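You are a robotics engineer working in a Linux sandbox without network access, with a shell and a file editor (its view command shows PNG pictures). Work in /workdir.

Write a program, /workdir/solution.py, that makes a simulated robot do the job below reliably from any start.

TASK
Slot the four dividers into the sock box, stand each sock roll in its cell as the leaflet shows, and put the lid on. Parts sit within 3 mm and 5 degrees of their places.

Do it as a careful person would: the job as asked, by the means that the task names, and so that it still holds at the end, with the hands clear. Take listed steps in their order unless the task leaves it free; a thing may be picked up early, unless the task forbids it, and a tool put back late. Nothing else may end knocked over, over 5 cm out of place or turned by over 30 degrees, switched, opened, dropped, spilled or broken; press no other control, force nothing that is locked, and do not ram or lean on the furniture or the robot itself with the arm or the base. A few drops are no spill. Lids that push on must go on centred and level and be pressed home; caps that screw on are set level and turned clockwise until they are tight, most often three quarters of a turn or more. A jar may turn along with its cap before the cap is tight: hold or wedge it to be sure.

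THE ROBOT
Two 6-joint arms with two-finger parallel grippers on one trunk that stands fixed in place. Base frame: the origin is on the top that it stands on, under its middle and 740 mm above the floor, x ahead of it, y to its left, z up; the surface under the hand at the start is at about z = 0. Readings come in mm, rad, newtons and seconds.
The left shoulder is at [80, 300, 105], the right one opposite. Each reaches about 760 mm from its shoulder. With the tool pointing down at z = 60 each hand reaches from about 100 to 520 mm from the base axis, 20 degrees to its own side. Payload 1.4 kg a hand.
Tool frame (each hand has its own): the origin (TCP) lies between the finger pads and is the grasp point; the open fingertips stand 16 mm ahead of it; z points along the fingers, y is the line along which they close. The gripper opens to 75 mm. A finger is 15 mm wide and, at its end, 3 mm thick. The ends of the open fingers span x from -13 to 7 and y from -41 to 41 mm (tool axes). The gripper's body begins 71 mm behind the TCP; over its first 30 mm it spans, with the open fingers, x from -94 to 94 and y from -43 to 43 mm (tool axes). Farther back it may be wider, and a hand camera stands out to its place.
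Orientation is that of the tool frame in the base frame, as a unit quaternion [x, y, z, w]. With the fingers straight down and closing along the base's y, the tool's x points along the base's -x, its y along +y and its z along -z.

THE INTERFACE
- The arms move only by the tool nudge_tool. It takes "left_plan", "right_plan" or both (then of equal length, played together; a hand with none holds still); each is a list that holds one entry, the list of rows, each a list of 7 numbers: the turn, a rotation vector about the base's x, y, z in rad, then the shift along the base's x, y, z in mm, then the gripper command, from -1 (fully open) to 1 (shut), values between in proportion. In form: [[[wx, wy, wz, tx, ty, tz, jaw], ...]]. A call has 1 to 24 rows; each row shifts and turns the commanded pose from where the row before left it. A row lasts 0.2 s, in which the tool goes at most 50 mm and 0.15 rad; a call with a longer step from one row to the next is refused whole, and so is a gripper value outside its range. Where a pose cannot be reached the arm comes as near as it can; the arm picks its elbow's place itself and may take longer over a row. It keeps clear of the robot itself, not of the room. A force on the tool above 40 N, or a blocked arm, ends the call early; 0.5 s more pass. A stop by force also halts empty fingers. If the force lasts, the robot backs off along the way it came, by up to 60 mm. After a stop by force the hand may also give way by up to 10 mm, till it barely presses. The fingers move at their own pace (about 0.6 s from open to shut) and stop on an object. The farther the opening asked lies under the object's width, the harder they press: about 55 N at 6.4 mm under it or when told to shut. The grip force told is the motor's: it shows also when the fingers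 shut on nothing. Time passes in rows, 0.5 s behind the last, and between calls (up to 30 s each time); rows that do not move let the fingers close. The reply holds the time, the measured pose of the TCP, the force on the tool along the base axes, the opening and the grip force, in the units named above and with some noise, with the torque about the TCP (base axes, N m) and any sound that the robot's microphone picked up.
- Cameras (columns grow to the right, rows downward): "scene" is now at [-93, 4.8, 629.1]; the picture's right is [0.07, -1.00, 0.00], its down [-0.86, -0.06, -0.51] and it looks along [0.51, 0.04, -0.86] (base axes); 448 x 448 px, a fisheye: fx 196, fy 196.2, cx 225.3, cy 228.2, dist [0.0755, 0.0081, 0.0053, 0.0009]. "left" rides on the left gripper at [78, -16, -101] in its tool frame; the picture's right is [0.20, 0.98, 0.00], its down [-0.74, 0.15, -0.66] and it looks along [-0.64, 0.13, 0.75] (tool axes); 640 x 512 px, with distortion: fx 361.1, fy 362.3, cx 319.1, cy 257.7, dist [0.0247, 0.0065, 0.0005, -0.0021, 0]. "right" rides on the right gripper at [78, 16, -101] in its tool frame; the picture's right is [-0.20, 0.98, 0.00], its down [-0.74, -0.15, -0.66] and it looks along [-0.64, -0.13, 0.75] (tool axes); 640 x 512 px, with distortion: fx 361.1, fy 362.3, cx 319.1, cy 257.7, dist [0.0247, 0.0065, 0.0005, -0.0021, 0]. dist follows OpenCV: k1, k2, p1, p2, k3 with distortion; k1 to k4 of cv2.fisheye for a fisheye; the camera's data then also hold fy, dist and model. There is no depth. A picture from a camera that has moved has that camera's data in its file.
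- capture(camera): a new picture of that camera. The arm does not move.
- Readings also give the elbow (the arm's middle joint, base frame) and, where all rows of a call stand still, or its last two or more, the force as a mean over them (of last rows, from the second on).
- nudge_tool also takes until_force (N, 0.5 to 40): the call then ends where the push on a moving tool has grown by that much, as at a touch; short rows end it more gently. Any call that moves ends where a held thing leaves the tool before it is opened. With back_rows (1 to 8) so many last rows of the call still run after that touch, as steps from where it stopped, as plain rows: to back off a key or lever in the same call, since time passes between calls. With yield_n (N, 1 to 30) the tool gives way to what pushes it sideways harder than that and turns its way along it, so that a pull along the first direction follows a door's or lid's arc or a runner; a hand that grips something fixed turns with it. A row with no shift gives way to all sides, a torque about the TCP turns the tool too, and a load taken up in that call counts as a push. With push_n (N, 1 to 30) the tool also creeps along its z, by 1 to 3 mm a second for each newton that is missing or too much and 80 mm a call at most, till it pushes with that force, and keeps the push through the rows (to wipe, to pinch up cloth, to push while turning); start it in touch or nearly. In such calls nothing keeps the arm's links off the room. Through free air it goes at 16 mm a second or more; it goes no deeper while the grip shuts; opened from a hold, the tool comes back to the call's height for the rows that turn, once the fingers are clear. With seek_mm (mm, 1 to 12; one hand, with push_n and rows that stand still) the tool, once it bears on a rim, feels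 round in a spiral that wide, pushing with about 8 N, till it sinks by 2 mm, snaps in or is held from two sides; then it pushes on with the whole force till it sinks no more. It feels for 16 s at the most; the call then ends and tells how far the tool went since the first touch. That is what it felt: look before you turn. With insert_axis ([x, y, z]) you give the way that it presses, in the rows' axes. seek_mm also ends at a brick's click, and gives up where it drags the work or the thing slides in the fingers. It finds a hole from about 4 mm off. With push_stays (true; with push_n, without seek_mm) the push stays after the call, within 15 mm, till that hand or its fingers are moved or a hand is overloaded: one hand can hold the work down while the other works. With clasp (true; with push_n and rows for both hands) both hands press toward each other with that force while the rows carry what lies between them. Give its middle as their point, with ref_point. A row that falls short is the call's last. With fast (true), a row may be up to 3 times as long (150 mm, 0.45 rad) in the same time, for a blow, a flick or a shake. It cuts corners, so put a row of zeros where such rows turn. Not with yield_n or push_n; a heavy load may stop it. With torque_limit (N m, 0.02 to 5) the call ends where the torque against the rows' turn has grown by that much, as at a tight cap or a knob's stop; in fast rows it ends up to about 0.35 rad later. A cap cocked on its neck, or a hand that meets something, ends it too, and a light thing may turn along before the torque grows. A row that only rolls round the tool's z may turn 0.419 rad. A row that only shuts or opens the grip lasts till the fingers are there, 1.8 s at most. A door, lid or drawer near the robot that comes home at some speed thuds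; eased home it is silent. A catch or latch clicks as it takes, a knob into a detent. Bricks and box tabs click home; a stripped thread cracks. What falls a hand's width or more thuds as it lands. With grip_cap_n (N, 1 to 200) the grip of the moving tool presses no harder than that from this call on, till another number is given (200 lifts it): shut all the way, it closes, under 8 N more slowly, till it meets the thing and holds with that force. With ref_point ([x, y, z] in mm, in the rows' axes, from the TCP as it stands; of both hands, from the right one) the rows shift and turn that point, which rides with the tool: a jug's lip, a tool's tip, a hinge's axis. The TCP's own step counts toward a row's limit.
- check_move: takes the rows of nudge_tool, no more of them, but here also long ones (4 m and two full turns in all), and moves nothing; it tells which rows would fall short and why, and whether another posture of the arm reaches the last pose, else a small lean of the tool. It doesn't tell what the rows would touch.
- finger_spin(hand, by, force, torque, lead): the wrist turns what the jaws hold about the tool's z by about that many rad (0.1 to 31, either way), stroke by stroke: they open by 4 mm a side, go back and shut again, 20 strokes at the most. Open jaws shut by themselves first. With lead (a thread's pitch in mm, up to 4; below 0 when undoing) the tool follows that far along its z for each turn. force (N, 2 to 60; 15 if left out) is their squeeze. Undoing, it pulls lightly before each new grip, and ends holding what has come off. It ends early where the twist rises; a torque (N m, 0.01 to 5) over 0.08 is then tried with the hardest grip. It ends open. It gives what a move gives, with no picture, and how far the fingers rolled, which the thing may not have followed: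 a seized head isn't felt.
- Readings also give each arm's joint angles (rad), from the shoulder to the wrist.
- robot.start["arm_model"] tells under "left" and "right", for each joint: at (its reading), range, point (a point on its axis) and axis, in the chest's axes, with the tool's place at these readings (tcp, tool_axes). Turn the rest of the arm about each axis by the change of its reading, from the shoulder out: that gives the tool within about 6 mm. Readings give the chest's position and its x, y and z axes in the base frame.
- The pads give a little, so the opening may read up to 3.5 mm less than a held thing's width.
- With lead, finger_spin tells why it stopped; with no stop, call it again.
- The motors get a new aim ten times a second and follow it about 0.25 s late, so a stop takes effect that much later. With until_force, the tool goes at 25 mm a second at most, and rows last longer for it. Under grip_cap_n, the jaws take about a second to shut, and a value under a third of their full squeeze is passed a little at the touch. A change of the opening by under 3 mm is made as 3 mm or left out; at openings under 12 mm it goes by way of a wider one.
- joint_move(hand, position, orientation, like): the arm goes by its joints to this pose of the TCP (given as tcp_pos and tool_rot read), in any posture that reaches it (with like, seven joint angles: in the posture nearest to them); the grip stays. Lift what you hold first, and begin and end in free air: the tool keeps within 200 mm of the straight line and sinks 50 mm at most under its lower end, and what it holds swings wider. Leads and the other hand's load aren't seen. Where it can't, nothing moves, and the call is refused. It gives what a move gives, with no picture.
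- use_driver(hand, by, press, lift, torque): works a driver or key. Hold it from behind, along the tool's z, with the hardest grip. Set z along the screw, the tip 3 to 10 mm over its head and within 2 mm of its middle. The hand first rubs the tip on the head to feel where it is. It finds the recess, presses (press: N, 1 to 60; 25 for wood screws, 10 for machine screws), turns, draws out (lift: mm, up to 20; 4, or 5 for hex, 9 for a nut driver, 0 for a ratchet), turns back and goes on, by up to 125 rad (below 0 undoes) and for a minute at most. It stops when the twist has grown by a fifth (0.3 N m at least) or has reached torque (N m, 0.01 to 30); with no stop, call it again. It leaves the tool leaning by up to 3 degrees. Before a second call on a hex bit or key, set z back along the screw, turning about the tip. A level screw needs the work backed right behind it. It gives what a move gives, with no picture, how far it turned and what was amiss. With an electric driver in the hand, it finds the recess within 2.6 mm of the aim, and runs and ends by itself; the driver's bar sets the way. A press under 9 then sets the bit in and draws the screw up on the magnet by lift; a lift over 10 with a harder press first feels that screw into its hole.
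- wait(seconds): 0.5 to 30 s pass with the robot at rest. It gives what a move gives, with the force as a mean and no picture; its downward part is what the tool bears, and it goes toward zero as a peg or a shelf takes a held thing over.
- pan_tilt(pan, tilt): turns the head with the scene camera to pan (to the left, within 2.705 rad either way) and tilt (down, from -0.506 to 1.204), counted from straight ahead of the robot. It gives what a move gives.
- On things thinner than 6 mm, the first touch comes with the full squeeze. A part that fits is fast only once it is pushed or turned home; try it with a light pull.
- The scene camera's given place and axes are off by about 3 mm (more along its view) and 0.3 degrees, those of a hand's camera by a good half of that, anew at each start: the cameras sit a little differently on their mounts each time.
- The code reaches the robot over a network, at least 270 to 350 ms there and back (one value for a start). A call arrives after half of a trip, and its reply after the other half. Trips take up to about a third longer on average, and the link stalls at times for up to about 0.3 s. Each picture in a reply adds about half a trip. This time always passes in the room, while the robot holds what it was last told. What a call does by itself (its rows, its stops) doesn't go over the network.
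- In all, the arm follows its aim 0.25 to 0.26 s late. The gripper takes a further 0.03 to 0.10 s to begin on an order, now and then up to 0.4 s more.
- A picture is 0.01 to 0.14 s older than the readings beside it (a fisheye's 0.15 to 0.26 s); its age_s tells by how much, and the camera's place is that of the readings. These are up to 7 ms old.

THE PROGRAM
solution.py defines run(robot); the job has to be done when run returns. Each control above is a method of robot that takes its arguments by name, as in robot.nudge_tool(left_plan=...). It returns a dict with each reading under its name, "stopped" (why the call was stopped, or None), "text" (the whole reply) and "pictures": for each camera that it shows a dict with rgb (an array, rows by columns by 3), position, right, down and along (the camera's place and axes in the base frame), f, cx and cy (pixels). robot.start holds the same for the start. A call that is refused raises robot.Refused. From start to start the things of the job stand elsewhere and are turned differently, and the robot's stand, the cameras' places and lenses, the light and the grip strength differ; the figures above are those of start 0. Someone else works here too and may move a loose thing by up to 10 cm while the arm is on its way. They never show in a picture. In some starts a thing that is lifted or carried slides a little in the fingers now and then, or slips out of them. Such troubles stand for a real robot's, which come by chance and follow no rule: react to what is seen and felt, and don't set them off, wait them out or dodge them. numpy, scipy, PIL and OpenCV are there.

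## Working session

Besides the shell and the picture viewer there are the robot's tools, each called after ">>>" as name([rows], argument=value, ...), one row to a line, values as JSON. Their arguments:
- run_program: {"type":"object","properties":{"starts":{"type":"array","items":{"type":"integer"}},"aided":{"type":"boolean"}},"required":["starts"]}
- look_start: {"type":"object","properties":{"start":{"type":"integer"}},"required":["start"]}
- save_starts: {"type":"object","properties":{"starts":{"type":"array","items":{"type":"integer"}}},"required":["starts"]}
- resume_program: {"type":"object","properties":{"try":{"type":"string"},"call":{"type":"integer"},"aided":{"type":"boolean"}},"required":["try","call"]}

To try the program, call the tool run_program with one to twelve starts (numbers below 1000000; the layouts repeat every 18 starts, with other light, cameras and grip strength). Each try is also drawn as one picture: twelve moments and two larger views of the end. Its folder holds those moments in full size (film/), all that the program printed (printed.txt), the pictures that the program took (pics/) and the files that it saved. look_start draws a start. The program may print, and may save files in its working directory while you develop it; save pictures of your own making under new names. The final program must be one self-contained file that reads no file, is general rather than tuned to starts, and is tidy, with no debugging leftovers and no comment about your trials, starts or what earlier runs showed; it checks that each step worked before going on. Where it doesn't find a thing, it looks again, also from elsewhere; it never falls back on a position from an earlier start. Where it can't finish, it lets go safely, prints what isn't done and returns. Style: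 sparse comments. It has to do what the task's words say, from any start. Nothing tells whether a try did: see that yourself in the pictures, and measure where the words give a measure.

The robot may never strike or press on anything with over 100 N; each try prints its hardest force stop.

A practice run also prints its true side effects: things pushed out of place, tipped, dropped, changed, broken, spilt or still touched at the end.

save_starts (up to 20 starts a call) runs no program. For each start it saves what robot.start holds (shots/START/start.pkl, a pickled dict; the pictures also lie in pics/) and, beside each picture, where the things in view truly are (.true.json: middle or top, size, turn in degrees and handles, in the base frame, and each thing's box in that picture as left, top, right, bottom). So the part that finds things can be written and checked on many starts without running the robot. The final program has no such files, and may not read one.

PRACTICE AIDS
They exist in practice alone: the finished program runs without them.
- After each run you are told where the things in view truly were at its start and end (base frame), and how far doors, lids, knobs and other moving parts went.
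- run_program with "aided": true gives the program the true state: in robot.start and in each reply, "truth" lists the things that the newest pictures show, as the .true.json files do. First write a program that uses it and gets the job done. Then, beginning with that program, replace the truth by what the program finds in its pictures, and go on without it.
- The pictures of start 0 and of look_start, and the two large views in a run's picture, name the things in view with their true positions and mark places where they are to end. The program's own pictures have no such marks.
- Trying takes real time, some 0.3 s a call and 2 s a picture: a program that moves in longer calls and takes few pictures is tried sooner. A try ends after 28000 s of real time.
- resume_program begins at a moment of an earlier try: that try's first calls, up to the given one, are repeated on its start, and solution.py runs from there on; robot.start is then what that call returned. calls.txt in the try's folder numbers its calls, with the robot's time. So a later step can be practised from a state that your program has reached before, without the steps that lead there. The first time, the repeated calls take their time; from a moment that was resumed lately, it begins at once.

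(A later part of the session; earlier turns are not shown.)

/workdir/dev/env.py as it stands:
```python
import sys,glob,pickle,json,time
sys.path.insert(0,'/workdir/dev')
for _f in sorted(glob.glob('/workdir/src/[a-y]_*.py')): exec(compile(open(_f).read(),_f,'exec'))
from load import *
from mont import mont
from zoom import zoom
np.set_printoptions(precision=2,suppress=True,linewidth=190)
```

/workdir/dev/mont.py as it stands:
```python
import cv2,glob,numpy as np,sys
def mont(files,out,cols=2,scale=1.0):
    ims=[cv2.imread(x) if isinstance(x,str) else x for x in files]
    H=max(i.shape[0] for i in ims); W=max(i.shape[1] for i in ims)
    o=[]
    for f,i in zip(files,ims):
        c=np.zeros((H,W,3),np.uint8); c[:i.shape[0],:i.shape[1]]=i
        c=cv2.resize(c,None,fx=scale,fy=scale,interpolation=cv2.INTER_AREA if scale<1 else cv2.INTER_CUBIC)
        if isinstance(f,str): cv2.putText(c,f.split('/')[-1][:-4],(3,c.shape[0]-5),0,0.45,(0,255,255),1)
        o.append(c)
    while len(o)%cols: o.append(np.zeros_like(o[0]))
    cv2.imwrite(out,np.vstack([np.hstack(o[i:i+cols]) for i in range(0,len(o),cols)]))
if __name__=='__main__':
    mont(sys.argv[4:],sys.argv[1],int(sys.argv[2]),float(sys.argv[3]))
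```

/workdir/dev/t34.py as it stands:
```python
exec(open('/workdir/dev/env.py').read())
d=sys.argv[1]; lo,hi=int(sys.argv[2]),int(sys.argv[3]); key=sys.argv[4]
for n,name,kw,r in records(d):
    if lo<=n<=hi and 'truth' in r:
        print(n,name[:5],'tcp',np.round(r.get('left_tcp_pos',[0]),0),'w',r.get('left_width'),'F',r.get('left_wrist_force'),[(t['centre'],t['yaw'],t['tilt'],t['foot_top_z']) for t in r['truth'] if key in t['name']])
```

```bash
cd /workdir && sed -n 8,52p runs/034_start70/log.txt | cut -c1-190; python3 dev/t34.py runs/034_start70 40 58 long | cut -c1-220
```

```text
 17 left  find_dividers:1316             box ok hits  68 share 0.94 strain  1.6 moved [-1.7 -0.8  0.1] tcp [388.  340.7 185.3] w 74.9 rolls 3
 19 left  find_dividers:1316             box -- hits   8 share 1.00 strain  0.6 moved [ 0.3  0.3 -0. ] tcp [468.1 319.  178.8] w 74.9 rolls 3
 21 left  find_dividers:1316             box ok hits  75 share 1.00 strain  1.7 moved [ 0.1 -0.2  1.7] tcp [488.4 252.3 172.4] w 74.9 rolls 3
     choose left long divider [518.3 447.    4. ] cost 35 [-71.8   0.   38.6] (yaw 44 lean 10) (yaw 45 lean 10) t 0.2
     choose left long divider [599.1 429.2   0. ] cost 46 [-72.9   0.   37.7] (yaw 61 lean 25) (yaw 45 lean 25) t 0.2
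     choose left long divider [518.3 447.    4. ] cost 35 [-71.8   0.   38.6] (yaw 44 lean 10) (yaw 45 lean 10) t 0.2
 23 left  take:1213                      box -- hits   0 share 0.00 strain  0.0 moved [-0.1  0.  -0.6] tcp [449.4 379.9 101.7] w 49.9 rolls 3
     fit take:1213: hits 188 share 0.94 strain 4.2 d [-0.3  0.4  0.8  4.4 -0.1  4.7] sd [0.2 0.3 0.  0.6 0.2 0.8]
     glide 26 take:1215/grasp:1222 z 77.3 left [-0.2  0.1  0.1  0.1 -0.9  2. ] F [-8.7 -2.6 -2.2]
     settle take:1215/grasp:1223 calls 2 from [-0.2  0.1  0.1  0.1 -0.9  2. ] to [-0.2  0.1 -0.1 -1.   0.6  0.3] F [-5.5 -1.7 -1.2]
     settle take:1215/grasp:1225 calls 0 from [ 0.1 -0.   0.1 -0.2 -0.5 -0.5] to [ 0.1 -0.   0.1 -0.2 -0.5 -0.5] F [2.3 0.2 2. ]
     glide 32 slot:1345/lift:1253 z 62.2 left [ 0.   0.   0.   0.6  0.1 -0.6] F [-2.1 -0.1 -3.3]
 35 left  slot:1348                      box ok hits 148 share 0.83 strain  0.5 moved [ 0.4 -0.1 -0.7] tcp [210.   29.  130.7] w 3.2 rolls 3
     fit slot:1348: hits 50 share 0.96 strain 2.1 d [-0.1 -0.2 -0.   1.6 -2.  -0.1] sd [0.2 0.5 0.2 0.5 0.3 2. ]
 37 left  slot:1351                      box ok hits 162 share 0.97 strain  1.1 moved [-0.4 -1.   0.1] tcp [311.2 121.6 135.3] w 3.2 rolls 3
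     glide 38 slot:1352 z 128.9 left [-0.2  0.1  0.1  0.4  1.  -0.1] F [ 3.9 -3.4  1.5]
     glide 39 slot:1352 z 123.9 left [-0.1  0.1  0.   0.  -0.1 -0.4] F [ 5.1 -4.1  1.5]
     glide 40 slot:1352 z 118.9 left [ 0.2  0.  -0.1  0.6 -0.6  0.2] F [ 1.1 -1.5  3.3]
     glide 41 slot:1352 z 113.9 left [-0.1 -0.2  0.  -0.5  0.4  0.4] F [ 4.  -2.5  1.4]
     sink slot:1352 left 75.3 F [ 4.  -2.5  1.4]
     glide 42 slot:1354 z 108.9 left [ 0.   0.1  0.  -0.2  0.3  0. ] F [ 2.5 -0.4  2.2]
     glide 43 slot:1355 z 108.9 left [-1.   0.4 -1.2  0.7  3.  -0.3] F [-0.7  2.5 -0.8]
     glide 44 slot:1356 z 105.9 left [-0.9  0.2 -0.7  1.2  3.2 -1.4] F [-4.4  4.4 -4.5]
 45 left  slot:1357                      box ok hits 154 share 0.87 strain  3.7 moved [ 0.8  0.5 -0.1] tcp [326.8 107.8 104.8] w 3.2 rolls 3
     glide 46 slot:1358 z 102.9 left [-1.   0.4 -0.8  1.1  4.2 -1.1] F [-3.3  3.6 -2.6]
     glide 47 slot:1358 z 100.4 left [-1.2  0.4 -0.4  2.2  4.1 -0.2] F [-4.   4.4 -3.8]
     glide 48 slot:1358 z 97.9 left [-1.2  0.4 -0.5  1.3  4.8 -0.2] F [-1.7  2.7 -0.4]
     glide 49 slot:1358 z 95.9 left [-1.   0.4 -0.4  1.   5.2 -0.1] F [ 3.9 -0.9  2.3]
     sink slot:1358 left 2.2 F [ 3.9 -0.9  2.3]
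     glide 50 slot:1359 z 93.9 left [-1.3  0.6 -0.3  1.4  4.6 -0.5] F [ 6.5 -3.6  3.6]
     glide 51 slot:1359 z 91.9 left [-1.2  0.4 -0.1  1.7  4.3 -1.4] F [ 4.9 -5.2  3.4]
     glide 52 slot:1359 z 89.9 left [-1.3  0.6 -0.2  1.3  4.7  0.7] F [-0.2  1.8 -0.1]
     glide 53 slot:1359 z 86.9 left [-1.4  0.5 -0.1  1.8  4.3  1.9] F [-0.1  0.8  8.6]
     glide 54 slot:1359 z 83.8 left [-1.8  0.5 -0.2  1.7  4.6  4.6] F [ 3.4 -0.9 17.2]
     sink slot:1359 left -5.2 F [ 3.4 -0.9 17.2]
     glide 55 slot:1345/lift:1251 z 94.4 left [-0.2 -0.1 -0.1 -0.5  0.4 -1.5] F [-5.3  3.9 -7.1]
     glide 56 slot:1345/lift:1251 z 99.4 left [ 0.1  0.  -0.1 -0.1 -0.2 -1.8] F [-2.2  2.3 -7.6]
     glide 57 slot:1345/lift:1252 z 108.9 left [ 0.1 -1.4  0.6 -4.3 -0.1 -1.4] F [ 4.1 -3.1  0.7]
     glide 58 slot:1345/lift:1253 z 121.9 left [ 0.4 -0.2 -0.6 -0.8 -2.3 -0.1] F [-1.2  1.2 -3.8]
 61 left  slot:1348                      box -- hits  30 share 0.16 strain  4.8 moved [-0.3  0.6  0.1] tcp [209.1  29.1 133.5] w 3.2 rolls 3
     fit slot:1348: hits 50 share 0.96 strain 3.4 d [ 0.1  3.5 -0.1 -1.9 -0.2 -4.2] sd [0.2 0.5 0.2 0.5 0.3 2. ]
 63 left  slot:1351                      box -- hits   9 share 0.05 strain  1.3 moved [-0.2  0.1  0. ] tcp [309.4 123.3 134.5] w 3.2 rolls 3
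TROUBLE 63 Trouble('the box is not where it was') attempt:1531/assemble:1501/slot:1351/look:1092
     glide 65 recover:1517/lift:1253 z 149.3 left [ 0.5 -0.1 -0.2 -0.2 -1.  -0.4] F [-5.   3.3 -4.7]
 73 left  calibrate:1145                 box ok hits 251 share 0.89 strain  0.8 moved [ 5.1  2.2 -0.3] tcp [239.  231.6 186.4] w 3.2 rolls 3
40 nudge tcp [325. 123. 118.] w 3.2 F [1.1, -1.5, 3.3] [([381.0, 155.0, 97.0], -150.0, 5, [61.0, 132.0]), ([613.0, 428.0, 24.0], -119.0, 0, [0.0, 48.0])]
41 nudge tcp [324. 122. 112.] w 3.2 F [4.0, -2.5, 1.4] [([381.0, 155.0, 91.0], -150.0, 5, [56.0, 127.0]), ([613.0, 428.0, 24.0], -119.0, 0, [0.0, 48.0])]
42 nudge tcp [325. 122. 107.] w 3.2 F [2.5, -0.4, 2.2] [([381.0, 154.0, 86.0], -150.0, 5, [51.0, 122.0]), ([613.0, 428.0, 24.0], -119.0, 0, [0.0, 48.0])]
43 nudge tcp [339. 106. 107.] w 3.2 F [-0.7, 2.5, -0.8] [([387.0, 151.0, 87.0], -137.0, 5, [52.0, 122.0]), ([613.0, 428.0, 24.0], -119.0, 0, [0.0, 48.0])]
44 nudge tcp [340. 106. 103.] w 3.2 F [-4.4, 4.4, -4.5] [([387.0, 150.0, 83.0], -137.0, 5, [48.0, 118.0]), ([613.0, 428.0, 24.0], -119.0, 0, [0.0, 48.0])]
45 captu tcp [0] w None F None [([387.0, 150.0, 83.0], -137.0, 5, [48.0, 118.0]), ([613.0, 428.0, 24.0], -119.0, 0, [0.0, 48.0])]
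46 nudge tcp [339. 105. 100.] w 3.2 F [-3.3, 3.6, -2.6] [([388.0, 150.0, 80.0], -136.0, 5, [45.0, 115.0]), ([613.0, 428.0, 24.0], -119.0, 0, [0.0, 48.0])]
47 nudge tcp [340. 106.  99.] w 3.2 F [-4.0, 4.4, -3.8] [([388.0, 150.0, 79.0], -136.0, 5, [44.0, 114.0]), ([613.0, 428.0, 24.0], -119.0, 0, [0.0, 48.0])]
48 nudge tcp [340. 104.  96.] w 3.2 F [-1.7, 2.7, -0.4] [([388.0, 150.0, 76.0], -136.0, 5, [42.0, 111.0]), ([613.0, 428.0, 24.0], -119.0, 0, [0.0, 48.0])]
49 nudge tcp [340. 104.  94.] w 3.2 F [3.9, -0.9, 2.3] [([388.0, 149.0, 74.0], -136.0, 5, [39.0, 109.0]), ([613.0, 428.0, 24.0], -119.0, 0, [0.0, 48.0])]
50 nudge tcp [340. 105.  92.] w 3.2 F [6.5, -3.6, 3.6] [([388.0, 150.0, 72.0], -136.0, 5, [38.0, 106.0]), ([613.0, 428.0, 24.0], -119.0, 0, [0.0, 48.0])]
51 nudge tcp [340. 105.  89.] w 3.2 F [4.9, -5.2, 3.4] [([388.0, 150.0, 70.0], -136.0, 5, [36.0, 103.0]), ([613.0, 428.0, 24.0], -119.0, 0, [0.0, 48.0])]
52 nudge tcp [339. 104.  89.] w 3.2 F [-0.2, 1.8, -0.1] [([388.0, 150.0, 70.0], -136.0, 5, [36.0, 103.0]), ([613.0, 428.0, 24.0], -119.0, 0, [0.0, 48.0])]
53 nudge tcp [339. 105.  88.] w 3.2 F [-0.1, 0.8, 8.6] [([388.0, 150.0, 69.0], -136.0, 5, [36.0, 102.0]), ([613.0, 428.0, 24.0], -119.0, 0, [0.0, 48.0])]
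54 nudge tcp [339. 104.  87.] w 3.2 F [3.4, -0.9, 17.2] [([388.0, 150.0, 69.0], -136.0, 5, [36.0, 102.0]), ([613.0, 428.0, 24.0], -119.0, 0, [0.0, 48.0])]
55 nudge tcp [340. 103.  91.] w 3.2 F [-5.3, 3.9, -7.1] [([387.0, 149.0, 71.0], -136.0, 5, [36.0, 105.0]), ([613.0, 428.0, 24.0], -119.0, 0, [0.0, 48.0])]
56 nudge tcp [340. 104.  96.] w 3.2 F [-2.2, 2.3, -7.6] [([387.0, 149.0, 75.0], -136.0, 5, [41.0, 110.0]), ([613.0, 428.0, 24.0], -119.0, 0, [0.0, 48.0])]
57 nudge tcp [325. 117. 105.] w 3.2 F [4.1, -3.1, 0.7] [([381.0, 149.0, 83.0], -149.0, 6, [46.0, 120.0]), ([613.0, 428.0, 24.0], -119.0, 0, [0.0, 48.0])]
58 nudge tcp [324. 118. 120.] w 3.2 F [-1.2, 1.2, -3.8] [([379.0, 150.0, 98.0], -150.0, 6, [60.0, 135.0]), ([613.0, 428.0, 24.0], -119.0, 0, [0.0, 48.0])]
```

```bash
cd /workdir && python3 dev/t34.py runs/034_start70 30 39 long | cut -c1-140; python3 dev/mont.py /tmp/m.jpg 2 1 runs/034_start70/dbg/{035,037,045,061}.jpg
```

```text
30 nudge tcp [484. 392.  45.] w 15.0 F [-6.3, -1.4, -0.3] [([532.0, 444.0, 32.0], -135.0, 0, [8.0, 56.0]), ([613.0, 428.0, 24.0], -119.0, 0,
31 nudge tcp [483. 392.  45.] w 3.2 F [8.2, 1.3, 4.1] [([532.0, 444.0, 32.0], -135.0, 0, [8.0, 56.0]), ([613.0, 428.0, 24.0], -119.0, 0, [0.
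32 nudge tcp [484. 393.  60.] w 3.2 F [-2.1, -0.1, -3.3] [([532.0, 444.0, 46.0], -135.0, 0, [22.0, 70.0]), ([613.0, 428.0, 24.0], -119.0, 0,
33 nudge tcp [484. 393. 122.] w 3.2 F [-10.8, -2.0, -4.5] [([532.0, 444.0, 110.0], -135.0, 0, [85.0, 134.0]), ([613.0, 428.0, 24.0], -119.0,
34 nudge tcp [225.  25. 131.] w 3.2 F [-1.9, 6.6, -2.7] [([290.0, 28.0, 114.0], -175.0, 1, [89.0, 139.0]), ([613.0, 428.0, 24.0], -119.0, 0,
35 captu tcp [0] w None F None [([290.0, 29.0, 114.0], -175.0, 1, [89.0, 139.0]), ([613.0, 428.0, 24.0], -119.0, 0, [0.0, 48.0])]
36 nudge tcp [325. 120. 134.] w 3.2 F [0.5, -1.1, 1.8] [([381.0, 151.0, 113.0], -150.0, 5, [77.0, 149.0]), ([613.0, 428.0, 24.0], -119.0, 0,
37 captu tcp [0] w None F None [([381.0, 151.0, 113.0], -150.0, 5, [77.0, 149.0]), ([613.0, 428.0, 24.0], -119.0, 0, [0.0, 48.0])]
38 nudge tcp [326. 122. 127.] w 3.2 F [3.9, -3.4, 1.5] [([381.0, 153.0, 106.0], -150.0, 5, [71.0, 142.0]), ([613.0, 428.0, 24.0], -119.0, 0,
39 nudge tcp [325. 122. 122.] w 3.2 F [5.1, -4.1, 1.5] [([381.0, 154.0, 101.0], -150.0, 5, [65.0, 136.0]), ([613.0, 428.0, 24.0], -119.0, 0,
```

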